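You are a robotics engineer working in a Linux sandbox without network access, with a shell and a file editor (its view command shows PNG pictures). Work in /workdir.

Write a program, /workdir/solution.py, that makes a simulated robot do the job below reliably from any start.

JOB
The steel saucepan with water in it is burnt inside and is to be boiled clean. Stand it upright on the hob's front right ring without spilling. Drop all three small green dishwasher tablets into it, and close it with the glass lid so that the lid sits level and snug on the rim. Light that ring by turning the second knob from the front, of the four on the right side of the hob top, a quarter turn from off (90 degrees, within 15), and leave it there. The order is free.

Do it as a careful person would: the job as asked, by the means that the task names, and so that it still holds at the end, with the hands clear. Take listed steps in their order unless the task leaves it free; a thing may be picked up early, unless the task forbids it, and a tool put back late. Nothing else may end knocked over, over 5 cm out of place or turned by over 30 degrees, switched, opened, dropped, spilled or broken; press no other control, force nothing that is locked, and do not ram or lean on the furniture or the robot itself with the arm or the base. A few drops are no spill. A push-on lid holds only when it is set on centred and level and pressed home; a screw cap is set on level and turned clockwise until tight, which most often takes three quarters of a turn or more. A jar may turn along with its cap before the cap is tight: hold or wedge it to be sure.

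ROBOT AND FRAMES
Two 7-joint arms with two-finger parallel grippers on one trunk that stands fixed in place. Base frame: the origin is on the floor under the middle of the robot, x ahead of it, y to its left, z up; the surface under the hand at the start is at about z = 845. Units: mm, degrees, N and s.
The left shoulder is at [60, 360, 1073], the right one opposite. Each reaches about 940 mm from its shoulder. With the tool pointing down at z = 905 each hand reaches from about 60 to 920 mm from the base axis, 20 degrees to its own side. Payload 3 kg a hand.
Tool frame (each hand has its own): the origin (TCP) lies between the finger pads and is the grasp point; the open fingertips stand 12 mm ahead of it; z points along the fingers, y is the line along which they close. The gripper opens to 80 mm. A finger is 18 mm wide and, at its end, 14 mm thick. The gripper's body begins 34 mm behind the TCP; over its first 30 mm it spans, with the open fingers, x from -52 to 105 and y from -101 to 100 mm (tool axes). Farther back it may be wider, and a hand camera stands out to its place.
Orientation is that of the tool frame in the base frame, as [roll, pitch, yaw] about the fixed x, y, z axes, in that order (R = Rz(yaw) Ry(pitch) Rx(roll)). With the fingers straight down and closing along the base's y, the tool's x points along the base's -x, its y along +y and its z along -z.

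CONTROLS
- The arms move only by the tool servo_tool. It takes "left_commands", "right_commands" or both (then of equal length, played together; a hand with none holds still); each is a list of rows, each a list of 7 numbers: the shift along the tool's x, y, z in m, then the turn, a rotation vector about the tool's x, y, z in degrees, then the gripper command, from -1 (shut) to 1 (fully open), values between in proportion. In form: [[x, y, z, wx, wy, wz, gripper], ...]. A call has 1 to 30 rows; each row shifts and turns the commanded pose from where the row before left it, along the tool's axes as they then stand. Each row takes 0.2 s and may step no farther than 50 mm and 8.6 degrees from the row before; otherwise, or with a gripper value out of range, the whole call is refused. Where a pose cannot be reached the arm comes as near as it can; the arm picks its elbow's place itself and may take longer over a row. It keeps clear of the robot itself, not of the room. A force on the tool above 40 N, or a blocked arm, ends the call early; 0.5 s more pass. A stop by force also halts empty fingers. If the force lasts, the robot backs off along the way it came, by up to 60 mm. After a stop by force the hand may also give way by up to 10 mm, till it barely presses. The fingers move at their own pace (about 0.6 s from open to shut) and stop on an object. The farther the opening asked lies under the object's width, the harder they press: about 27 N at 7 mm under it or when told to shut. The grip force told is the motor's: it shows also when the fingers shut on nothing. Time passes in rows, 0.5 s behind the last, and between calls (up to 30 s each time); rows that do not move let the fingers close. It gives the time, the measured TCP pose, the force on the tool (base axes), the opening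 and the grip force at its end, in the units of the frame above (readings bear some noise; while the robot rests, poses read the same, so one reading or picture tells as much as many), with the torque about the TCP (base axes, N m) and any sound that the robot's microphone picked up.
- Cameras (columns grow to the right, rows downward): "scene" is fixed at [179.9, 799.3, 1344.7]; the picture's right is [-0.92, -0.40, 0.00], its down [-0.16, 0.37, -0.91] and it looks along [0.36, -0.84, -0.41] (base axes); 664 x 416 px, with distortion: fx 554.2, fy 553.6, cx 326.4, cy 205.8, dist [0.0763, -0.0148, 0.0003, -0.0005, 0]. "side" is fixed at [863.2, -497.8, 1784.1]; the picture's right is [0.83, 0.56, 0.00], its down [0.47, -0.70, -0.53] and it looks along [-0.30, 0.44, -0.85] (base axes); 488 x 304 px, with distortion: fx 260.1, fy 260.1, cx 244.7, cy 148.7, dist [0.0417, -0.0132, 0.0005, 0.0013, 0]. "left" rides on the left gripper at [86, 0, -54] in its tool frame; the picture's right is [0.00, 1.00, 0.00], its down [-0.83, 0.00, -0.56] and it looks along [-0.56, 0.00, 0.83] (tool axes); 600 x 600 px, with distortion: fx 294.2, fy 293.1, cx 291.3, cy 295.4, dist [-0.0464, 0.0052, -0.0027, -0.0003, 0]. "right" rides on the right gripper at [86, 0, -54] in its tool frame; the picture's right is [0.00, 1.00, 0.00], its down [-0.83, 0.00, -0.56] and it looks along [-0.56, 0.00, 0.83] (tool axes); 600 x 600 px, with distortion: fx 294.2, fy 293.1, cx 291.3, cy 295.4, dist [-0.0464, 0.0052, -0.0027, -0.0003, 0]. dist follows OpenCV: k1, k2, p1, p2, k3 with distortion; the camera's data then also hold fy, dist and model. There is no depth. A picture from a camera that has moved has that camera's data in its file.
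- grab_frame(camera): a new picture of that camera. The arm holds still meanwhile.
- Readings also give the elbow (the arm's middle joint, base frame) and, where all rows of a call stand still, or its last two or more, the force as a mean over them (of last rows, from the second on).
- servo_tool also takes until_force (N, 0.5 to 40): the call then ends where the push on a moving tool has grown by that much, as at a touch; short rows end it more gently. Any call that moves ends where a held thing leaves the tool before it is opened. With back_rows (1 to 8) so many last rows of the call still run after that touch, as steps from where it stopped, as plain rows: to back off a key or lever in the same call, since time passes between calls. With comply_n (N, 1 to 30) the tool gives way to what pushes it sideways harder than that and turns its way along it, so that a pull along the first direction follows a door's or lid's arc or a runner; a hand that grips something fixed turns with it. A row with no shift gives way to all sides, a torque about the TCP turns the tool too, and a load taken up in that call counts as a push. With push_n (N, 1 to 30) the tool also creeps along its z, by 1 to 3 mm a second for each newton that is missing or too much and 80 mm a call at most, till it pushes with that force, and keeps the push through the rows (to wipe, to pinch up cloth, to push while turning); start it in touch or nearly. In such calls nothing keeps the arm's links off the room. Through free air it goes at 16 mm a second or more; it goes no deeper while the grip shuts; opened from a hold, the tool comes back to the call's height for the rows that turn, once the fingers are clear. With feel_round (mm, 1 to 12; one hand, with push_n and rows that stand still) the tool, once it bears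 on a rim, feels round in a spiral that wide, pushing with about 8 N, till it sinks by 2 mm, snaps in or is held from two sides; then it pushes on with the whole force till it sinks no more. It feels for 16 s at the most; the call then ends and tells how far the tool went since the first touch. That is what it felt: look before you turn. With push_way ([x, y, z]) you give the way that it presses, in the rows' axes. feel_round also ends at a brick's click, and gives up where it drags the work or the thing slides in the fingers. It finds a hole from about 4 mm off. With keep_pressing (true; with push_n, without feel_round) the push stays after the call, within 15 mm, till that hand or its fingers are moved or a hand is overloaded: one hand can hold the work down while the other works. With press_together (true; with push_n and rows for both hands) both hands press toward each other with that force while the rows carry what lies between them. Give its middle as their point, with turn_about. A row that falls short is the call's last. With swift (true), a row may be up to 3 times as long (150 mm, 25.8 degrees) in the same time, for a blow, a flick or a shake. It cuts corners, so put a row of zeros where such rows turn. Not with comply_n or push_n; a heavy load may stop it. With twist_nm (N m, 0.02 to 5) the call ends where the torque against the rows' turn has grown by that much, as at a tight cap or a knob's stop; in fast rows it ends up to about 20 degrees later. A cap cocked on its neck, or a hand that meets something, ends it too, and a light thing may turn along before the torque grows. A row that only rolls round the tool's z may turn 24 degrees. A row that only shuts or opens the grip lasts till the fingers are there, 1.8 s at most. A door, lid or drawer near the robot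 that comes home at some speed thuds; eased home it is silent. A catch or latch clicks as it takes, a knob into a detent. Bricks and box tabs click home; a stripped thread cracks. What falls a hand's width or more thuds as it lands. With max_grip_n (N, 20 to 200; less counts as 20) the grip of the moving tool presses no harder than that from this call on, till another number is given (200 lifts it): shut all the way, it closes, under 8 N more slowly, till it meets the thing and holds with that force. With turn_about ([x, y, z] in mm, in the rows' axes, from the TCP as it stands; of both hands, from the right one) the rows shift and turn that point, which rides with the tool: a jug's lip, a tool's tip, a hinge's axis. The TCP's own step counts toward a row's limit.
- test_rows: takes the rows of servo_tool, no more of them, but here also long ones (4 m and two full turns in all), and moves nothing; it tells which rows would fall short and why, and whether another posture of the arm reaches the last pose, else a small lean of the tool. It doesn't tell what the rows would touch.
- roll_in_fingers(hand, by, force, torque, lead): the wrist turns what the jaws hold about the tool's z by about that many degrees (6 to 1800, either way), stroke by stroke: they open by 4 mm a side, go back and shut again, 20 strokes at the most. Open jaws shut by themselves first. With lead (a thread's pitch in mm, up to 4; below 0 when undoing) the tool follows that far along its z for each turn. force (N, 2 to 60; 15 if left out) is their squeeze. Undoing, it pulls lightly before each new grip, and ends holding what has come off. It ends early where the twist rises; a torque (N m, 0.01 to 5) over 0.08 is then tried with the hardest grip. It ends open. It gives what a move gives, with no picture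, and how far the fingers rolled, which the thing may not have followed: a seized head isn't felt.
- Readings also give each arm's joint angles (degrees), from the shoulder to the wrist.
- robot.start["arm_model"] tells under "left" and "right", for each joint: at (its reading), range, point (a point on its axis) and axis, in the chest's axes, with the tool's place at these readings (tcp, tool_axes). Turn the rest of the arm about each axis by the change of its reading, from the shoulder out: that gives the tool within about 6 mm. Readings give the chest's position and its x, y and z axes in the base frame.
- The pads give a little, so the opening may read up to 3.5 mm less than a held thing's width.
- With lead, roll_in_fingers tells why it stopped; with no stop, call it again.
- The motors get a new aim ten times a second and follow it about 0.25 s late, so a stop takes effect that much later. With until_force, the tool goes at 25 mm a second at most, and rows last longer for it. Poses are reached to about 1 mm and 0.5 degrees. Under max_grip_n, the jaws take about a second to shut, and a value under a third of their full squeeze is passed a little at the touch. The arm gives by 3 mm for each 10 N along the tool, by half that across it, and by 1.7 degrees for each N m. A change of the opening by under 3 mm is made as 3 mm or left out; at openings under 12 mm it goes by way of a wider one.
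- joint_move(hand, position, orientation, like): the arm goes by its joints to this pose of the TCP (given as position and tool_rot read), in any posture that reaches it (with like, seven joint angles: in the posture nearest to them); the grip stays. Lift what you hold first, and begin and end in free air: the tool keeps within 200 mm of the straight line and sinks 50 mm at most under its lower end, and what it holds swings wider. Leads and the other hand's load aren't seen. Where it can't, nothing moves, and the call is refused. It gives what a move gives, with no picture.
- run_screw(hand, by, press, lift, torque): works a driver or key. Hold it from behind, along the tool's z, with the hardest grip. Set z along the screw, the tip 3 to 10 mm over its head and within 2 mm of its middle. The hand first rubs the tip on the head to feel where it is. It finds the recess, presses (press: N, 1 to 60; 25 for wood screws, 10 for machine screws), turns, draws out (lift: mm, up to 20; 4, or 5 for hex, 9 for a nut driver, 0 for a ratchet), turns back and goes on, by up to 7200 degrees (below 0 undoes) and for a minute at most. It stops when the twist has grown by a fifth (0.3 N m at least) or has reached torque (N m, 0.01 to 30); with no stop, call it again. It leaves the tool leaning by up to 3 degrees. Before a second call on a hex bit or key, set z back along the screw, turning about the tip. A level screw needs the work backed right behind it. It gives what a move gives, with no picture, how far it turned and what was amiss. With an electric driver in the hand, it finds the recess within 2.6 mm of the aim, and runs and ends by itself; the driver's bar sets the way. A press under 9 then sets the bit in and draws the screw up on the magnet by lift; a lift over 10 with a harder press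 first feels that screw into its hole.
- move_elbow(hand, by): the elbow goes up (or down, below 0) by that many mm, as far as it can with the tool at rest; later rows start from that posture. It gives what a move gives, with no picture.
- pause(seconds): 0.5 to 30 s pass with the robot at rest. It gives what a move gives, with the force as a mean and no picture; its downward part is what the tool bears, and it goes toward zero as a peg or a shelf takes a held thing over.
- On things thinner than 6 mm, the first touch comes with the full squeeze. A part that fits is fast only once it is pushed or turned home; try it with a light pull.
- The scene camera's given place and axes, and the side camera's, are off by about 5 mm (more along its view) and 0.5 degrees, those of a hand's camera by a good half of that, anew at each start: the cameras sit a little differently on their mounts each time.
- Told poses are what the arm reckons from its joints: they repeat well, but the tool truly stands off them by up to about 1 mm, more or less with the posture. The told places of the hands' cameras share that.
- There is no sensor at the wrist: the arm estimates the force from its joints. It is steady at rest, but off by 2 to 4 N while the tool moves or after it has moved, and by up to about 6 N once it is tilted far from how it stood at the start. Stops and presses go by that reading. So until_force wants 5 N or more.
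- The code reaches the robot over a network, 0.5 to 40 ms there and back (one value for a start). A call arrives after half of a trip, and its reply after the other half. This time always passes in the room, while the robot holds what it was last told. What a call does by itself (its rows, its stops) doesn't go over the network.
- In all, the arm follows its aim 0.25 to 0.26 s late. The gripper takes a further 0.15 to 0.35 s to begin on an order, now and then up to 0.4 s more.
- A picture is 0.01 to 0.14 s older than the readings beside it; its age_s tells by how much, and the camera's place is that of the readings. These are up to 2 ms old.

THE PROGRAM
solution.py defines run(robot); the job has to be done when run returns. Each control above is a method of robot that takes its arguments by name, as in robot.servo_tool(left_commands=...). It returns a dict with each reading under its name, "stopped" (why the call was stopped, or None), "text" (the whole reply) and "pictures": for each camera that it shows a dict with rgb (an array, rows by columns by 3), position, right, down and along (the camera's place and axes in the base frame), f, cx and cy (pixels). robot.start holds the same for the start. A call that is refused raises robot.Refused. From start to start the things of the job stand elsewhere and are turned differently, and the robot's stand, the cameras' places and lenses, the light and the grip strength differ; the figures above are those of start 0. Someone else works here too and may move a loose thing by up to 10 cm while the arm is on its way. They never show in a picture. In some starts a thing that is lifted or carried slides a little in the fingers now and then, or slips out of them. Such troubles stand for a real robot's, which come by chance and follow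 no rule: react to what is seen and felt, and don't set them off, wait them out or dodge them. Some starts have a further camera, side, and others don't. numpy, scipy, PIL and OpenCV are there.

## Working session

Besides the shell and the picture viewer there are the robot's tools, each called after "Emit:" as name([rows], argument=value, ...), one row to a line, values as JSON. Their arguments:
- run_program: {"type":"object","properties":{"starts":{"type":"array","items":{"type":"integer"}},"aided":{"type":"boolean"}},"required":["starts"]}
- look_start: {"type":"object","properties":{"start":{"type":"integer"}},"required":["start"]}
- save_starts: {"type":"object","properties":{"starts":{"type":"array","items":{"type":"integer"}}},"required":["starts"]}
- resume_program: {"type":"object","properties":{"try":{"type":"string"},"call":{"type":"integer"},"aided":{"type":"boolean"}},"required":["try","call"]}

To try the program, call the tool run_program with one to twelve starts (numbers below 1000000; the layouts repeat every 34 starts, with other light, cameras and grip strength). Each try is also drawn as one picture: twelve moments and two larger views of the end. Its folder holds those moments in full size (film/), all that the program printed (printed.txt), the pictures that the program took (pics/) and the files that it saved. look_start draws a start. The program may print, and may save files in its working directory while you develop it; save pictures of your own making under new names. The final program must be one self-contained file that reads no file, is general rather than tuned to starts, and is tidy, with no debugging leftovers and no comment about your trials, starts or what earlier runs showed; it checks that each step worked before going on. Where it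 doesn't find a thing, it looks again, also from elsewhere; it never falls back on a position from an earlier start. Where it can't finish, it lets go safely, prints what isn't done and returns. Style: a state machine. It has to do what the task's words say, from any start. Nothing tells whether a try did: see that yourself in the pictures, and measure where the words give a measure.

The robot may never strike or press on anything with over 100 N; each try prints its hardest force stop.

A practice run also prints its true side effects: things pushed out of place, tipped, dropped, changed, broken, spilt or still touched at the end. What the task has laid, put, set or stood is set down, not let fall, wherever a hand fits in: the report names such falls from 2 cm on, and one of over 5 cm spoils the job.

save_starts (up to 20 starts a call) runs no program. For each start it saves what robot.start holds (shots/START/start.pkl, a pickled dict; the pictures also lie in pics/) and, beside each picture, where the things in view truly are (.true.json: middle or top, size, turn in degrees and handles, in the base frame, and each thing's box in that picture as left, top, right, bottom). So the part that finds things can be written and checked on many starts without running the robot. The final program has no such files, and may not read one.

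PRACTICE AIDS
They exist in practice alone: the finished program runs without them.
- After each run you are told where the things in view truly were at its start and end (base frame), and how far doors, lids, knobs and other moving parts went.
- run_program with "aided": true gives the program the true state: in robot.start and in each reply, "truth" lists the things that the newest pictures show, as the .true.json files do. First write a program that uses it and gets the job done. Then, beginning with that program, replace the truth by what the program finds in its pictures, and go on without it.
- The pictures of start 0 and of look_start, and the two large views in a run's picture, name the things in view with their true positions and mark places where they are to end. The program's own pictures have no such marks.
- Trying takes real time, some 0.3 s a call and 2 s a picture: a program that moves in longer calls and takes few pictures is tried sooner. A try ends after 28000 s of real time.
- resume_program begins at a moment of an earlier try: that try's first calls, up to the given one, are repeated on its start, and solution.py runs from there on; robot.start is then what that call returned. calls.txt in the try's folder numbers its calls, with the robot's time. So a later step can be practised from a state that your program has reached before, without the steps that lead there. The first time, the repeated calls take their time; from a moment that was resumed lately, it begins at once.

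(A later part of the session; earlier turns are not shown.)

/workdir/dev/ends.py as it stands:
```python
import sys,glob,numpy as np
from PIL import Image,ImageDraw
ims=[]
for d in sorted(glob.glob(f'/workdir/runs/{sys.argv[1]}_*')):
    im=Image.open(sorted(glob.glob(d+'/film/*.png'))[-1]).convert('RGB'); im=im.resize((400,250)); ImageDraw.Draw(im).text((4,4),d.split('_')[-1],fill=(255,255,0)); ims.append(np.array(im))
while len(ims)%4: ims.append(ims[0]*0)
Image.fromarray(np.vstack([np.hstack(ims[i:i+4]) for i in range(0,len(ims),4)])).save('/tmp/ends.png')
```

Emit:
run_program(starts=[475833,198497,175947,307516,86163,383340,349330,924282,685509,666626,17356])

```text
start 475833: the program ran to its end; ended at 224 s after 106 calls; force stops 0; side effects: none; picture: runs/031_start475833/film.png
truly, at the start (base frame, mm): saucepan middle [550.0, -333.0, 894.0], turned -90.0 degrees; front right ring top [543.0, 297.0, 893.0], turned -90.0 degrees; dishwasher tablet middle [361.0, -128.0, 852.0], turned -179.0 degrees; dishwasher tablet middle [310.0, -174.0, 852.0], turned -118.0 degrees; dishwasher tablet middle [293.0, -260.0, 852.0], turned -164.0 degrees; saucepan lid middle [600.0, -21.0, 894.0], turned -90.0 degrees; front right hob knob middle [624.0, 124.0, 864.0], turned to 0.0 degrees (shut 0.0, open 160.0); front left hob knob middle [543.0, 124.0, 864.0], turned to 0.0 degrees (shut 0.0, open 160.0); back left hob knob middle [704.0, 124.0, 864.0], turned to 0.0 degrees (shut 0.0, open 160.0); steel trivet middle [601.0, -21.0, 855.0], turned -90.0 degrees; medium burner cap middle [543.0, 297.0, 878.0], turned -90.0 degrees; back right hob knob middle [784.0, 124.0, 864.0], turned to 0.0 degrees (shut 0.0, open 160.0); pan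 support middle [662.0, 298.0, 871.0], turned -90.0 degrees; tablet tub middle [765.0, -40.0, 855.0], turned -90.0 degrees; small burner cap middle [784.0, 301.0, 878.0], turned -90.0 degrees; ignition button middle [850.0, 124.0, 859.0], slid to -0.0 (shut 0.0, open 3.0)
truly, at the end (base frame, mm): saucepan middle [494.0, 227.0, 942.0], turned -125.0 degrees; front right ring top [543.0, 297.0, 893.0], turned -90.0 degrees; dishwasher tablet middle [513.0, 317.0, 905.0], turned -153.0 degrees; dishwasher tablet middle [577.0, 288.0, 905.0], turned 165.0 degrees; dishwasher tablet middle [522.0, 263.0, 911.0], turned -92.0 degrees; saucepan lid middle [542.0, 295.0, 1009.0], turned -90.0 degrees; front right hob knob middle [624.0, 124.0, 864.0], turned to 89.3 degrees (shut 0.0, open 160.0); large burner cap middle [541.0, 527.0, 878.0], turned -90.0 degrees; mug middle [590.0, -610.0, 892.0], turned -120.0 degrees; pan support middle [662.0, 524.0, 871.0], turned -90.0 degrees; medium burner cap middle [543.0, 297.0, 878.0], turned -90.0 degrees; cereal bowl middle [600.0, -780.0, 879.0], turned -90.0 degrees; oven timer dial middle [369.0, 567.0, 756.0], turned to 0.0 degrees (shut 0.0, open 270.0); oven mode dial middle [369.0, 403.0, 756.0], turned to 0.0 degrees (shut 0.0, open 200.0)
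truly, parts that move: front right hob knob turns from 0 (shut) to 160 (open) degrees: 0 at the start, 0 to 89.3 on the way, 89.3 at the end; front left hob knob turns from 0 (shut) to 160 (open) degrees: 0 at the start, 0 to 0 on the way, 0 at the end; back left hob knob turns from 0 (shut) to 160 (open) degrees: 0 at the start, 0 to 0 on the way, 0 at the end; back right hob knob turns from 0 (shut) to 160 (open) degrees: 0 at the start, 0 to 0 on the way, 0 at the end; ignition button slides from 0 (shut) to 3 (open) mm: -0 at the start, -0 to -0 on the way, -0 at the end; oven timer dial turns from 0 (shut) to 270 (open) degrees: 0 at the start, 0 to 0 on the way, 0 at the end; oven mode dial turns from 0 (shut) to 200 (open) degrees: 0 at the start, 0 to 0 on the way, 0 at the end; second drawer slides from 0 (shut) to 475 (open) mm: 0 at the start, 0 to 0 on the way, 0 at the end
The job is done.

start 198497: the program ran to its end; ended at 226 s after 107 calls; force stops 0; side effects: none; picture: runs/031_start198497/film.png
truly, at the start (base frame, mm): saucepan middle [581.0, -258.0, 894.0], turned -84.0 degrees; front right ring top [593.0, 347.0, 893.0], turned -90.0 degrees; dishwasher tablet middle [396.0, -94.0, 852.0], turned 75.0 degrees; dishwasher tablet middle [477.0, -33.0, 852.0], turned -168.0 degrees; dishwasher tablet middle [429.0, -243.0, 852.0], turned -11.0 degrees; saucepan lid middle [650.0, 29.0, 894.0], turned -90.0 degrees; front right hob knob middle [674.0, 174.0, 864.0], turned to 0.0 degrees (shut 0.0, open 160.0); medium burner cap middle [593.0, 347.0, 878.0], turned -90.0 degrees; front left hob knob middle [593.0, 174.0, 864.0], turned to 0.0 degrees (shut 0.0, open 160.0); pan support middle [712.0, 348.0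, 871.0], turned -90.0 degrees; back left hob knob middle [754.0, 174.0, 864.0], turned to 0.0 degrees (shut 0.0, open 160.0); steel trivet middle [651.0, 29.0, 855.0], turned -90.0 degrees; small burner cap middle [834.0, 351.0, 878.0], turned -90.0 degrees; back right hob knob middle [834.0, 174.0, 864.0], turned to 0.0 degrees (shut 0.0, open 160.0); large burner cap middle [591.0, 577.0, 878.0], turned -90.0 degrees
truly, at the end (base frame, mm): saucepan middle [542.0, 274.0, 942.0], turned -124.0 degrees; front right ring top [593.0, 347.0, 893.0], turned -90.0 degrees; dishwasher tablet middle [572.0, 316.0, 905.0], turned -46.0 degrees; dishwasher tablet middle [625.0, 348.0, 905.0], turned 82.0 degrees; dishwasher tablet middle [565.0, 395.0, 905.0], turned -83.0 degrees; saucepan lid middle [588.0, 343.0, 1009.0], turned -90.0 degrees; front right hob knob middle [674.0, 174.0, 864.0], turned to 89.4 degrees (shut 0.0, open 160.0); large burner cap middle [591.0, 577.0, 878.0], turned -90.0 degrees; mug middle [640.0, -560.0, 892.0], turned -120.0 degrees; medium burner cap middle [593.0, 347.0, 878.0], turned -90.0 degrees; cereal bowl middle [650.0, -730.0, 879.0], turned -90.0 degrees; pan support middle [712.0, 575.0, 871.0], turned -90.0 degrees; oven timer dial middle [419.0, 617.0, 756.0], turned to 0.0 degrees (shut 0.0, open 270.0); oven mode dial middle [419.0, 453.0, 756.0], turned to 0.0 degrees (shut 0.0, open 200.0); oven temperature dial middle [419.0, 386.0, 756.0], turned to 0.0 degrees (shut 0.0, open 260.0)
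truly, parts that move: front right hob knob turns from 0 (shut) to 160 (open) degrees: 0 at the start, 0 to 89.4 on the way, 89.4 at the end; front left hob knob turns from 0 (shut) to 160 (open) degrees: 0 at the start, 0 to 0 on the way, 0 at the end; back left hob knob turns from 0 (shut) to 160 (open) degrees: 0 at the start, 0 to 0 on the way, 0 at the end; back right hob knob turns from 0 (shut) to 160 (open) degrees: 0 at the start, 0 to 0 on the way, 0 at the end; oven timer dial turns from 0 (shut) to 270 (open) degrees: 0 at the start, 0 to 0 on the way, 0 at the end; oven mode dial turns from 0 (shut) to 200 (open) degrees: 0 at the start, 0 to 0 on the way, 0 at the end; oven temperature dial turns from 0 (shut) to 260 (open) degrees: 0 at the start, 0 to 0 on the way, 0 at the end; top drawer slides from 0 (shut) to 475 (open) mm: 0 at the start, 0 to 0 on the way, 0 at the end
The job is done.

start 175947: the program ran to its end; ended at 219 s after 105 calls; force stops 0; side effects: none; picture: runs/031_start175947/film.png
truly, at the start (base frame, mm): saucepan middle [415.0, -363.0, 894.0], turned -97.0 degrees; front right ring top [593.0, 297.0, 893.0], turned -90.0 degrees; dishwasher tablet middle [435.0, -75.0, 852.0], turned 86.0 degrees; dishwasher tablet middle [640.0, -177.0, 852.0], turned -11.0 degrees; dishwasher tablet middle [438.0, 0.0, 852.0], turned 138.0 degrees; saucepan lid middle [650.0, -21.0, 894.0], turned -90.0 degrees; front right hob knob middle [674.0, 124.0, 864.0], turned to 0.0 degrees (shut 0.0, open 160.0); front left hob knob middle [593.0, 124.0, 864.0], turned to 0.0 degrees (shut 0.0, open 160.0); medium burner cap middle [593.0, 297.0, 878.0], turned -90.0 degrees; steel trivet middle [651.0,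 -21.0, 855.0], turned -90.0 degrees; pan support middle [712.0, 298.0, 871.0], turned -90.0 degrees; mug middle [640.0, -610.0, 892.0], turned -120.0 degrees; back left hob knob middle [754.0, 124.0, 864.0], turned to 0.0 degrees (shut 0.0, open 160.0); kettle lid middle [904.0, -234.0, 982.0], turned 110.0 degrees; top drawer middle [558.0, -410.0, 737.0], slid to 0.0 (shut 0.0, open 475.0)
truly, at the end (base frame, mm): saucepan middle [541.0, 227.0, 942.0], turned -126.0 degrees; front right ring top [593.0, 297.0, 893.0], turned -90.0 degrees; dishwasher tablet middle [582.0, 337.0, 905.0], turned 23.0 degrees; dishwasher tablet middle [623.0, 293.0, 905.0], turned -82.0 degrees; dishwasher tablet middle [558.0, 271.0, 905.0], turned 139.0 degrees; saucepan lid middle [590.0, 296.0, 1009.0], turned -90.0 degrees; front right hob knob middle [674.0, 124.0, 864.0], turned to 90.0 degrees (shut 0.0, open 160.0); large burner cap middle [591.0, 527.0, 878.0], turned -90.0 degrees; mug middle [640.0, -610.0, 892.0], turned -120.0 degrees; pan support middle [712.0, 525.0, 871.0], turned -90.0 degrees; medium burner cap middle [593.0, 297.0, 878.0], turned -90.0 degrees; cereal bowl middle [650.0, -780.0, 879.0], turned -90.0 degrees
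truly, parts that move: front right hob knob turns from 0 (shut) to 160 (open) degrees: 0 at the start, 0 to 90 on the way, 90 at the end; front left hob knob turns from 0 (shut) to 160 (open) degrees: 0 at the start, 0 to 0 on the way, 0 at the end; back left hob knob turns from 0 (shut) to 160 (open) degrees: 0 at the start, 0 to 0 on the way, 0 at the end; top drawer slides from 0 (shut) to 475 (open) mm: 0 at the start, 0 to 0 on the way, 0 at the end; back right hob knob turns from 0 (shut) to 160 (open) degrees: 0 at the start, 0 to 0 on the way, 0 at the end; ignition button slides from 0 (shut) to 3 (open) mm: -0 at the start, -0 to -0 on the way, -0 at the end; oven temperature dial turns from 0 (shut) to 260 (open) degrees: 0 at the start, 0 to 0 on the way, 0 at the end; second drawer slides from 0 (shut) to 475 (open) mm: 0 at the start, 0 to 0 on the way, 0 at the end
The job is done.

start 307516: the program ran to its end; ended at 215 s after 104 calls; force stops 0; side effects: none; picture: runs/031_start307516/film.png
truly, at the start (base frame, mm): saucepan middle [600.0, -333.0, 894.0], turned -90.0 degrees; front right ring top [593.0, 297.0, 893.0], turned -90.0 degrees; dishwasher tablet middle [427.0, 143.0, 852.0], turned 79.0 degrees; dishwasher tablet middle [414.0, -267.0, 852.0], turned 34.0 degrees; dishwasher tablet middle [402.0, -206.0, 852.0], turned 134.0 degrees; saucepan lid middle [650.0, -21.0, 894.0], turned -90.0 degrees; front right hob knob middle [674.0, 124.0, 864.0], turned to 0.0 degrees (shut 0.0, open 160.0); medium burner cap middle [593.0, 297.0, 878.0], turned -90.0 degrees; pan support middle [712.0, 298.0, 871.0], turned -90.0 degrees; front left hob knob middle [593.0, 124.0, 864.0], turned to 0.0 degrees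 (shut 0.0, open 160.0); back left hob knob middle [754.0, 124.0, 864.0], turned to 0.0 degrees (shut 0.0, open 160.0); small burner cap middle [834.0, 301.0, 878.0], turned -90.0 degrees; back right hob knob middle [834.0, 124.0, 864.0], turned to 0.0 degrees (shut 0.0, open 160.0); steel trivet middle [651.0, -21.0, 855.0], turned -90.0 degrees
truly, at the end (base frame, mm): saucepan middle [540.0, 226.0, 942.0], turned -125.0 degrees; front right ring top [593.0, 297.0, 893.0], turned -90.0 degrees; dishwasher tablet middle [570.0, 267.0, 905.0], turned -37.0 degrees; dishwasher tablet middle [568.0, 330.0, 905.0], turned -65.0 degrees; dishwasher tablet middle [628.0, 291.0, 905.0], turned 172.0 degrees; saucepan lid middle [589.0, 294.0, 1009.0], turned -90.0 degrees; front right hob knob middle [674.0, 124.0, 864.0], turned to 90.1 degrees (shut 0.0, open 160.0); large burner cap middle [591.0, 527.0, 878.0], turned -90.0 degrees; mug middle [640.0, -610.0, 892.0], turned -120.0 degrees; pan support middle [712.0, 524.0, 871.0], turned -90.0 degrees; medium burner cap middle [593.0, 297.0, 878.0], turned -90.0 degrees; cereal bowl middle [650.0, -780.0, 879.0], turned -90.0 degrees
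truly, parts that move: front right hob knob turns from 0 (shut) to 160 (open) degrees: 0 at the start, 0 to 90.1 on the way, 90.1 at the end; front left hob knob turns from 0 (shut) to 160 (open) degrees: 0 at the start, 0 to 0 on the way, 0 at the end; back left hob knob turns from 0 (shut) to 160 (open) degrees: 0 at the start, 0 to 0 on the way, 0 at the end; back right hob knob turns from 0 (shut) to 160 (open) degrees: 0 at the start, 0 to 0 on the way, 0 at the end; ignition button slides from 0 (shut) to 3 (open) mm: -0 at the start, -0 to -0 on the way, -0 at the end; top drawer slides from 0 (shut) to 475 (open) mm: 0 at the start, 0 to 0 on the way, 0 at the end; second drawer slides from 0 (shut) to 475 (open) mm: 0 at the start, 0 to 0 on the way, 0 at the end; third drawer slides from 0 (shut) to 475 (open) mm: 0 at the start, 0 to 0 on the way, 0 at the end
The job is done.

start 86163: the program ran to its end; ended at 310 s after 143 calls; force stops 0; side effects: none; picture: runs/031_start86163/film.png
truly, at the start (base frame, mm): saucepan middle [600.0, -283.0, 894.0], turned -90.0 degrees; front right ring top [593.0, 347.0, 893.0], turned -90.0 degrees; dishwasher tablet middle [473.0, 0.0, 852.0], turned 122.0 degrees; dishwasher tablet middle [448.0, -194.0, 852.0], turned -14.0 degrees; dishwasher tablet middle [397.0, -123.0, 852.0], turned -86.0 degrees; saucepan lid middle [650.0, 29.0, 894.0], turned -90.0 degrees; front right hob knob middle [674.0, 174.0, 864.0], turned to 0.0 degrees (shut 0.0, open 160.0); medium burner cap middle [593.0, 347.0, 878.0], turned -90.0 degrees; front left hob knob middle [593.0, 174.0, 864.0], turned to 0.0 degrees (shut 0.0, open 160.0); pan support middle [712.0, 348.0, 871.0], turned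 -90.0 degrees; back left hob knob middle [754.0, 174.0, 864.0], turned to 0.0 degrees (shut 0.0, open 160.0); kettle lid middle [904.0, -185.0, 982.0], turned 110.0 degrees; steel trivet middle [651.0, 29.0, 855.0], turned -90.0 degrees; stove kettle middle [910.0, -200.0, 957.0], turned 110.0 degrees; small burner cap middle [834.0, 351.0, 878.0], turned -90.0 degrees; back right hob knob middle [834.0, 174.0, 864.0], turned to 0.0 degrees (shut 0.0, open 160.0)
truly, at the end (base frame, mm): saucepan middle [545.0, 279.0, 942.0], turned -126.0 degrees; front right ring top [593.0, 347.0, 893.0], turned -90.0 degrees; dishwasher tablet middle [583.0, 323.0, 905.0], turned 166.0 degrees; dishwasher tablet middle [604.0, 407.0, 911.0], turned -90.0 degrees; dishwasher tablet middle [642.0, 370.0, 905.0], turned -97.0 degrees; saucepan lid middle [595.0, 346.0, 1009.0], turned -91.0 degrees; front right hob knob middle [674.0, 174.0, 864.0], turned to 89.1 degrees (shut 0.0, open 160.0); large burner cap middle [591.0, 577.0, 878.0], turned -90.0 degrees; mug middle [640.0, -560.0, 892.0], turned -120.0 degrees; medium burner cap middle [593.0, 347.0, 878.0], turned -90.0 degrees; pan support middle [712.0, 574.0, 871.0], turned -90.0 degrees; cereal bowl middle [650.0, -730.0, 879.0], turned -90.0 degrees; oven timer dial middle [419.0, 617.0, 756.0], turned to 0.0 degrees (shut 0.0, open 270.0); oven mode dial middle [419.0, 453.0, 756.0], turned to 0.0 degrees (shut 0.0, open 200.0); oven temperature dial middle [419.0, 386.0, 756.0], turned to 0.0 degrees (shut 0.0, open 260.0)
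truly, parts that move: front right hob knob turns from 0 (shut) to 160 (open) degrees: 0 at the start, 0 to 89.1 on the way, 89.1 at the end; front left hob knob turns from 0 (shut) to 160 (open) degrees: 0 at the start, 0 to 0 on the way, 0 at the end; back left hob knob turns from 0 (shut) to 160 (open) degrees: 0 at the start, 0 to 0 on the way, 0 at the end; back right hob knob turns from 0 (shut) to 160 (open) degrees: 0 at the start, 0 to 0 on the way, 0 at the end; oven timer dial turns from 0 (shut) to 270 (open) degrees: 0 at the start, 0 to 0 on the way, 0 at the end; oven mode dial turns from 0 (shut) to 200 (open) degrees: 0 at the start, 0 to 0 on the way, 0 at the end; oven temperature dial turns from 0 (shut) to 260 (open) degrees: 0 at the start, 0 to 0 on the way, 0 at the end; ignition button slides from 0 (shut) to 3 (open) mm: -0 at the start, -0 to -0 on the way, -0 at the end
carry_pan: stopped in row 6 (left hand): the held thing left the tool; the commanded pose is now the measured one
The job is done.

start 383340: the program ran to its end; ended at 229 s after 105 calls; force stops 0; side effects: none; picture: runs/031_start383340/film.png
truly, at the start (base frame, mm): saucepan middle [600.0, -292.0, 894.0], turned -84.0 degrees; front right ring top [593.0, 347.0, 893.0], turned -90.0 degrees; dishwasher tablet middle [438.0, 3.0, 852.0], turned -98.0 degrees; dishwasher tablet middle [394.0, -142.0, 852.0], turned 173.0 degrees; dishwasher tablet middle [378.0, -77.0, 852.0], turned -80.0 degrees; saucepan lid middle [650.0, 29.0, 894.0], turned -90.0 degrees; front right hob knob middle [674.0, 174.0, 864.0], turned to 0.0 degrees (shut 0.0, open 160.0); front left hob knob middle [593.0, 174.0, 864.0], turned to 0.0 degrees (shut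 0.0, open 160.0); medium burner cap middle [593.0, 347.0, 878.0], turned -90.0 degrees; steel trivet middle [651.0, 29.0, 855.0], turned -90.0 degrees; pan support middle [712.0, 348.0, 871.0], turned -90.0 degrees; back left hob knob middle [754.0, 174.0, 864.0], turned to 0.0 degrees (shut 0.0, open 160.0); mug middle [640.0, -560.0, 892.0], turned -120.0 degrees; kettle lid middle [904.0, -184.0, 982.0], turned 110.0 degrees; stove kettle middle [910.0, -200.0, 957.0], turned 110.0 degrees; back right hob knob middle [834.0, 174.0, 864.0], turned to 0.0 degrees (shut 0.0, open 160.0)
truly, at the end (base frame, mm): saucepan middle [542.0, 272.0, 942.0], turned -125.0 degrees; front right ring top [593.0, 347.0, 893.0], turned -90.0 degrees; dishwasher tablet middle [574.0, 313.0, 905.0], turned 147.0 degrees; dishwasher tablet middle [578.0, 371.0, 905.0], turned -152.0 degrees; dishwasher tablet middle [634.0, 357.0, 905.0], turned 180.0 degrees; saucepan lid middle [589.0, 340.0, 1009.0], turned -90.0 degrees; front right hob knob middle [674.0, 174.0, 864.0], turned to 89.6 degrees (shut 0.0, open 160.0); large burner cap middle [591.0, 577.0, 878.0], turned -90.0 degrees; mug middle [640.0, -560.0, 892.0], turned -120.0 degrees; medium burner cap middle [593.0, 347.0, 878.0], turned -90.0 degrees; cereal bowl middle [650.0, -730.0, 879.0], turned -90.0 degrees; pan support middle [712.0, 575.0, 871.0], turned -90.0 degrees; oven mode dial middle [419.0, 453.0, 756.0], turned to 0.0 degrees (shut 0.0, open 200.0); oven temperature dial middle [419.0, 386.0, 756.0], turned to 0.0 degrees (shut 0.0, open 260.0)
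truly, parts that move: front right hob knob turns from 0 (shut) to 160 (open) degrees: 0 at the start, 0 to 89.6 on the way, 89.6 at the end; front left hob knob turns from 0 (shut) to 160 (open) degrees: 0 at the start, 0 to 0 on the way, 0 at the end; back left hob knob turns from 0 (shut) to 160 (open) degrees: 0 at the start, 0 to 0 on the way, 0 at the end; back right hob knob turns from 0 (shut) to 160 (open) degrees: 0 at the start, 0 to 0 on the way, 0 at the end; oven mode dial turns from 0 (shut) to 200 (open) degrees: 0 at the start, 0 to 0 on the way, 0 at the end; oven temperature dial turns from 0 (shut) to 260 (open) degrees: 0 at the start, 0 to 0 on the way, 0 at the end; top drawer slides from 0 (shut) to 475 (open) mm: 0 at the start, 0 to 0 on the way, 0 at the end; second drawer slides from 0 (shut) to 475 (open) mm: 0 at the start, 0 to 0 on the way, 0 at the end
The job is done.

start 349330: the program ran to its end; ended at 255 s after 117 calls; force stops 0; side effects: none; picture: runs/031_start349330/film.png
truly, at the start (base frame, mm): saucepan middle [507.0, -387.0, 894.0], turned -2.0 degrees; front right ring top [593.0, 297.0, 893.0], turned -90.0 degrees; dishwasher tablet middle [511.0, -132.0, 852.0], turned 80.0 degrees; dishwasher tablet middle [547.0, -246.0, 852.0], turned -114.0 degrees; dishwasher tablet middle [695.0, -190.0, 852.0], turned 99.0 degrees; saucepan lid middle [650.0, -21.0, 894.0], turned -90.0 degrees; front right hob knob middle [674.0, 124.0, 864.0], turned to 0.0 degrees (shut 0.0, open 160.0); mug middle [640.0, -610.0, 892.0], turned -120.0 degrees; front left hob knob middle [593.0, 124.0, 864.0], turned to 0.0 degrees (shut 0.0, open 160.0); kettle lid middle [904.0, -234.0, 982.0], turned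 110.0 degrees
truly, at the end (base frame, mm): saucepan middle [543.0, 226.0, 942.0], turned -125.0 degrees; front right ring top [593.0, 297.0, 893.0], turned -90.0 degrees; dishwasher tablet middle [638.0, 302.0, 905.0], turned -105.0 degrees; dishwasher tablet middle [592.0, 307.0, 905.0], turned 97.0 degrees; dishwasher tablet middle [577.0, 271.0, 905.0], turned 46.0 degrees; saucepan lid middle [592.0, 295.0, 1009.0], turned -90.0 degrees; front right hob knob middle [674.0, 124.0, 864.0], turned to 89.3 degrees (shut 0.0, open 160.0); large burner cap middle [591.0, 527.0, 878.0], turned -90.0 degrees; mug middle [640.0, -610.0, 892.0], turned -120.0 degrees; pan support middle [712.0, 525.0, 871.0], turned -90.0 degrees; medium burner cap middle [593.0, 297.0, 878.0], turned -90.0 degrees; cereal bowl middle [650.0, -780.0, 879.0], turned -90.0 degrees; oven mode dial middle [419.0, 403.0, 756.0], turned to 0.0 degrees (shut 0.0, open 200.0)
truly, parts that move: front right hob knob turns from 0 (shut) to 160 (open) degrees: 0 at the start, 0 to 89.3 on the way, 89.3 at the end; front left hob knob turns from 0 (shut) to 160 (open) degrees: 0 at the start, 0 to 0 on the way, 0 at the end; back left hob knob turns from 0 (shut) to 160 (open) degrees: 0 at the start, 0 to 0 on the way, 0 at the end; hood visor slides from 0 (shut) to 140 (open) mm: 0 at the start, 0 to 0 on the way, 0 at the end; back right hob knob turns from 0 (shut) to 160 (open) degrees: 0 at the start, 0 to 0 on the way, 0 at the end; ignition button slides from 0 (shut) to 3 (open) mm: -0 at the start, -0 to -0 on the way, -0 at the end; oven mode dial turns from 0 (shut) to 200 (open) degrees: 0 at the start, 0 to 0 on the way, 0 at the end; top drawer slides from 0 (shut) to 475 (open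) mm: 0 at the start, 0 to 0 on the way, 0 at the end
The job is done.

start 924282: the program ran to its end; ended at 245 s after 117 calls; force stops 0; side effects: none; picture: runs/031_start924282/film.png
truly, at the start (base frame, mm): saucepan middle [469.0, -373.0, 894.0], turned -156.0 degrees; front right ring top [593.0, 297.0, 893.0], turned -90.0 degrees; dishwasher tablet middle [501.0, -92.0, 852.0], turned -159.0 degrees; dishwasher tablet middle [467.0, -36.0, 852.0], turned 152.0 degrees; dishwasher tablet middle [500.0, -174.0, 852.0], turned -52.0 degrees; saucepan lid middle [650.0, -21.0, 894.0], turned -90.0 degrees; front right hob knob middle [674.0, 124.0, 864.0], turned to 0.0 degrees (shut 0.0, open 160.0); front left hob knob middle [593.0, 124.0, 864.0], turned to 0.0 degrees (shut 0.0, open 160.0); medium burner cap middle [593.0, 297.0, 878.0], turned -90.0 degrees; mug middle [640.0, -610.0, 892.0], turned -120.0 degrees; steel trivet middle [651.0, -21.0, 855.0], turned -90.0 degrees; back left hob knob middle [754.0, 124.0, 864.0], turned to 0.0 degrees (shut 0.0, open 160.0); pan support middle [712.0, 298.0, 871.0], turned -90.0 degrees; kettle lid middle [904.0, -234.0, 982.0], turned 110.0 degrees; stove kettle middle [910.0, -250.0, 957.0], turned 110.0 degrees; top drawer middle [558.0, -410.0, 737.0], slid to 0.0 (shut 0.0, open 475.0)
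truly, at the end (base frame, mm): saucepan middle [541.0, 228.0, 942.0], turned -126.0 degrees; front right ring top [593.0, 297.0, 893.0], turned -90.0 degrees; dishwasher tablet middle [610.0, 295.0, 905.0], turned 165.0 degrees; dishwasher tablet middle [575.0, 279.0, 905.0], turned 48.0 degrees; dishwasher tablet middle [581.0, 330.0, 905.0], turned -64.0 degrees; saucepan lid middle [590.0, 294.0, 1009.0], turned -90.0 degrees; front right hob knob middle [674.0, 124.0, 864.0], turned to 89.5 degrees (shut 0.0, open 160.0); large burner cap middle [591.0, 527.0, 878.0], turned -90.0 degrees; mug middle [640.0, -610.0, 892.0], turned -120.0 degrees; pan support middle [712.0, 525.0, 871.0], turned -90.0 degrees; medium burner cap middle [593.0, 297.0, 878.0], turned -90.0 degrees; cereal bowl middle [650.0, -780.0, 879.0], turned -90.0 degrees
truly, parts that move: front right hob knob turns from 0 (shut) to 160 (open) degrees: 0 at the start, 0 to 89.5 on the way, 89.5 at the end; front left hob knob turns from 0 (shut) to 160 (open) degrees: 0 at the start, 0 to 0 on the way, 0 at the end; back left hob knob turns from 0 (shut) to 160 (open) degrees: 0 at the start, 0 to 0 on the way, 0 at the end; top drawer slides from 0 (shut) to 475 (open) mm: 0 at the start, 0 to 0 on the way, 0 at the end; back right hob knob turns from 0 (shut) to 160 (open) degrees: 0 at the start, 0 to 0 on the way, 0 at the end; ignition button slides from 0 (shut) to 3 (open) mm: -0 at the start, -0 to -0 on the way, -0 at the end; second drawer slides from 0 (shut) to 475 (open) mm: 0 at the start, 0 to 0 on the way, 0 at the end
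The job is done.

start 685509: the program ran to its end; ended at 249 s after 115 calls; force stops 0; side effects: none; picture: runs/031_start685509/film.png
truly, at the start (base frame, mm): saucepan middle [510.0, -313.0, 894.0], turned -176.0 degrees; front right ring top [593.0, 247.0, 893.0], turned -90.0 degrees; dishwasher tablet middle [449.0, -77.0, 852.0], turned -85.0 degrees; dishwasher tablet middle [504.0, -106.0, 852.0], turned -11.0 degrees; dishwasher tablet middle [456.0, -163.0, 852.0], turned 69.0 degrees; saucepan lid middle [650.0, -71.0, 894.0], turned -90.0 degrees; front right hob knob middle [674.0, 74.0, 864.0], turned to 0.0 degrees (shut 0.0, open 160.0); medium burner cap middle [593.0, 247.0, 878.0], turned -90.0 degrees; pan support middle [712.0, 248.0, 871.0], turned -90.0 degrees; front left hob knob middle [593.0, 74.0, 864.0], turned to 0.0 degrees (shut 0.0, open 160.0); back left hob knob middle [754.0, 74.0, 864.0], turned to 0.0 degrees (shut 0.0, open 160.0); small burner cap middle [834.0, 251.0, 878.0], turned -90.0 degrees; back right hob knob middle [834.0, 74.0, 864.0], turned to 0.0 degrees (shut 0.0, open 160.0); large burner cap middle [591.0, 477.0, 878.0], turned -90.0 degrees; kettle lid middle [904.0, -284.0, 982.0], turned 110.0 degrees; steel trivet middle [651.0, -71.0, 855.0], turned -90.0 degrees
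truly, at the end (base frame, mm): saucepan middle [543.0, 181.0, 942.0], turned -126.0 degrees; front right ring top [593.0, 247.0, 893.0], turned -90.0 degrees; dishwasher tablet middle [578.0, 226.0, 905.0], turned -46.0 degrees; dishwasher tablet middle [633.0, 248.0, 905.0], turned 83.0 degrees; dishwasher tablet middle [589.0, 282.0, 905.0], turned -165.0 degrees; saucepan lid middle [593.0, 247.0, 1009.0], turned -90.0 degrees; front right hob knob middle [674.0, 74.0, 864.0], turned to 89.2 degrees (shut 0.0, open 160.0); large burner cap middle [591.0, 477.0, 878.0], turned -90.0 degrees; mug middle [640.0, -660.0, 892.0], turned -120.0 degrees; pan support middle [712.0, 475.0, 871.0], turned -90.0 degrees; oven timer dial middle [419.0, 517.0, 756.0], turned to 0.0 degrees (shut 0.0, open 270.0); medium burner cap middle [593.0, 247.0, 878.0], turned -90.0 degrees
truly, parts that move: front right hob knob turns from 0 (shut) to 160 (open) degrees: 0 at the start, 0 to 89.2 on the way, 89.2 at the end; front left hob knob turns from 0 (shut) to 160 (open) degrees: 0 at the start, 0 to 0 on the way, 0 at the end; back left hob knob turns from 0 (shut) to 160 (open) degrees: 0 at the start, 0 to 0 on the way, 0 at the end; back right hob knob turns from 0 (shut) to 160 (open) degrees: 0 at the start, 0 to 0 on the way, 0 at the end; oven timer dial turns from 0 (shut) to 270 (open) degrees: 0 at the start, 0 to 0 on the way, 0 at the end; top drawer slides from 0 (shut) to 475 (open) mm: 0 at the start, 0 to 0 on the way, 0 at the end; oven temperature dial turns from 0 (shut) to 260 (open) degrees: 0 at the start, 0 to 0 on the way, 0 at the end; second drawer slides from 0 (shut) to 475 (open) mm: 0 at the start, 0 to 0 on the way, 0 at the end
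The job is done.

start 666626: the program ran to its end; ended at 214 s after 105 calls; force stops 0; side effects: none; picture: runs/031_start666626/film.png
truly, at the start (base frame, mm): saucepan middle [600.0, -333.0, 894.0], turned -90.0 degrees; front right ring top [593.0, 297.0, 893.0], turned -90.0 degrees; dishwasher tablet middle [513.0, -126.0, 852.0], turned -122.0 degrees; dishwasher tablet middle [382.0, -205.0, 852.0], turned 124.0 degrees; dishwasher tablet middle [434.0, -244.0, 852.0], turned -171.0 degrees; saucepan lid middle [650.0, -21.0, 894.0], turned -90.0 degrees; front right hob knob middle [674.0, 124.0, 864.0], turned to 0.0 degrees (shut 0.0, open 160.0); front left hob knob middle [593.0, 124.0, 864.0], turned to 0.0 degrees (shut 0.0, open 160.0); steel trivet middle [651.0, -21.0, 855.0], turned -90.0 degrees; medium burner cap middle [593.0, 297.0, 878.0], turned -90.0 degrees; back left hob knob middle [754.0, 124.0, 864.0], turned to 0.0 degrees (shut 0.0, open 160.0); mug middle [640.0, -610.0, 892.0], turned -120.0 degrees; pan support middle [712.0, 298.0, 871.0], turned -90.0 degrees; back right hob knob middle [834.0, 124.0, 864.0], turned to 0.0 degrees (shut 0.0, open 160.0); top drawer middle [558.0, -410.0, 737.0], slid to 0.0 (shut 0.0, open 475.0)
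truly, at the end (base frame, mm): saucepan middle [539.0, 225.0, 942.0], turned -125.0 degrees; front right ring top [593.0, 297.0, 893.0], turned -90.0 degrees; dishwasher tablet middle [568.0, 329.0, 905.0], turned -154.0 degrees; dishwasher tablet middle [569.0, 270.0, 905.0], turned 51.0 degrees; dishwasher tablet middle [623.0, 289.0, 905.0], turned 167.0 degrees; saucepan lid middle [586.0, 293.0, 1009.0], turned -90.0 degrees; front right hob knob middle [674.0, 124.0, 864.0], turned to 89.5 degrees (shut 0.0, open 160.0); large burner cap middle [591.0, 527.0, 878.0], turned -90.0 degrees; mug middle [640.0, -610.0, 892.0], turned -120.0 degrees; pan support middle [712.0, 524.0, 871.0], turned -90.0 degrees; medium burner cap middle [593.0, 297.0, 878.0], turned -90.0 degrees; oven timer dial middle [419.0, 567.0, 756.0], turned to 0.0 degrees (shut 0.0, open 270.0); cereal bowl middle [650.0, -780.0, 879.0], turned -90.0 degrees; oven mode dial middle [419.0, 403.0, 756.0], turned to 0.0 degrees (shut 0.0, open 200.0)
truly, parts that move: front right hob knob turns from 0 (shut) to 160 (open) degrees: 0 at the start, 0 to 89.5 on the way, 89.5 at the end; front left hob knob turns from 0 (shut) to 160 (open) degrees: 0 at the start, 0 to 0 on the way, 0 at the end; back left hob knob turns from 0 (shut) to 160 (open) degrees: 0 at the start, 0 to 0 on the way, 0 at the end; back right hob knob turns from 0 (shut) to 160 (open) degrees: 0 at the start, 0 to 0 on the way, 0 at the end; top drawer slides from 0 (shut) to 475 (open) mm: 0 at the start, 0 to 0 on the way, 0 at the end; ignition button slides from 0 (shut) to 3 (open) mm: -0 at the start, -0 to -0 on the way, -0 at the end; oven timer dial turns from 0 (shut) to 270 (open) degrees: 0 at the start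, 0 to 0 on the way, 0 at the end; oven mode dial turns from 0 (shut) to 200 (open) degrees: 0 at the start, 0 to 0 on the way, 0 at the end
The job is done.

start 17356: the program ran to its end; ended at 244 s after 115 calls; force stops 0; side effects: none; picture: runs/031_start17356/film.png
truly, at the start (base frame, mm): saucepan middle [564.0, -388.0, 894.0], turned -172.0 degrees; front right ring top [643.0, 247.0, 893.0], turned -90.0 degrees; dishwasher tablet middle [483.0, -22.0, 852.0], turned 63.0 degrees; dishwasher tablet middle [423.0, -213.0, 852.0], turned 61.0 degrees; dishwasher tablet middle [555.0, -141.0, 852.0], turned -170.0 degrees; saucepan lid middle [700.0, -71.0, 894.0], turned -90.0 degrees; front right hob knob middle [724.0, 74.0, 864.0], turned to 0.0 degrees (shut 0.0, open 160.0); front left hob knob middle [643.0, 74.0, 864.0], turned to 0.0 degrees (shut 0.0, open 160.0); medium burner cap middle [643.0, 247.0, 878.0], turned -90.0 degrees; steel trivet middle [701.0, -71.0, 855.0], turned -90.0 degrees; back left hob knob middle [804.0, 74.0, 864.0], turned to 0.0 degrees (shut 0.0, open 160.0); pan support middle [762.0, 248.0, 871.0], turned -90.0 degrees; kettle lid middle [954.0, -284.0, 982.0], turned 110.0 degrees
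truly, at the end (base frame, mm): saucepan middle [588.0, 177.0, 942.0], turned -125.0 degrees; front right ring top [643.0, 247.0, 893.0], turned -90.0 degrees; dishwasher tablet middle [618.0, 234.0, 905.0], turned 147.0 degrees; dishwasher tablet middle [679.0, 265.0, 905.0], turned 78.0 degrees; dishwasher tablet middle [630.0, 284.0, 905.0], turned -70.0 degrees; saucepan lid middle [636.0, 244.0, 1009.0], turned -90.0 degrees; front right hob knob middle [724.0, 74.0, 864.0], turned to 89.9 degrees (shut 0.0, open 160.0); large burner cap middle [641.0, 477.0, 878.0], turned -90.0 degrees; mug middle [690.0, -660.0, 892.0], turned -120.0 degrees; oven timer dial middle [469.0, 517.0, 756.0], turned to 0.0 degrees (shut 0.0, open 270.0); pan support middle [762.0, 475.0, 871.0], turned -90.0 degrees
truly, parts that move: front right hob knob turns from 0 (shut) to 160 (open) degrees: 0 at the start, 0 to 89.9 on the way, 89.9 at the end; front left hob knob turns from 0 (shut) to 160 (open) degrees: 0 at the start, 0 to 0 on the way, 0 at the end; back left hob knob turns from 0 (shut) to 160 (open) degrees: 0 at the start, 0 to 0 on the way, 0 at the end; oven temperature dial turns from 0 (shut) to 260 (open) degrees: 0 at the start, 0 to 0 on the way, 0 at the end; oven mode dial turns from 0 (shut) to 200 (open) degrees: 0 at the start, 0 to 0 on the way, 0 at the end; back right hob knob turns from 0 (shut) to 160 (open) degrees: 0 at the start, 0 to 0 on the way, 0 at the end; oven timer dial turns from 0 (shut) to 270 (open) degrees: 0 at the start, 0 to 0 on the way, 0 at the end; top drawer slides from 0 (shut) to 475 (open) mm: 0 at the start, 0 to 0 on the way, 0 at the end
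The job is done.
```

```bash
cd /workdir; md5sum solution.py; wc -l solution.py; cd dev; python3 ends.py 031; ls -la /tmp/ends.png
```

```text
022863aac4c507ddc39d3f5528b760f8  solution.py
1382 solution.py
-rw-r--r-- 1 agent agent 1570714 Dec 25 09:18 /tmp/ends.png
```

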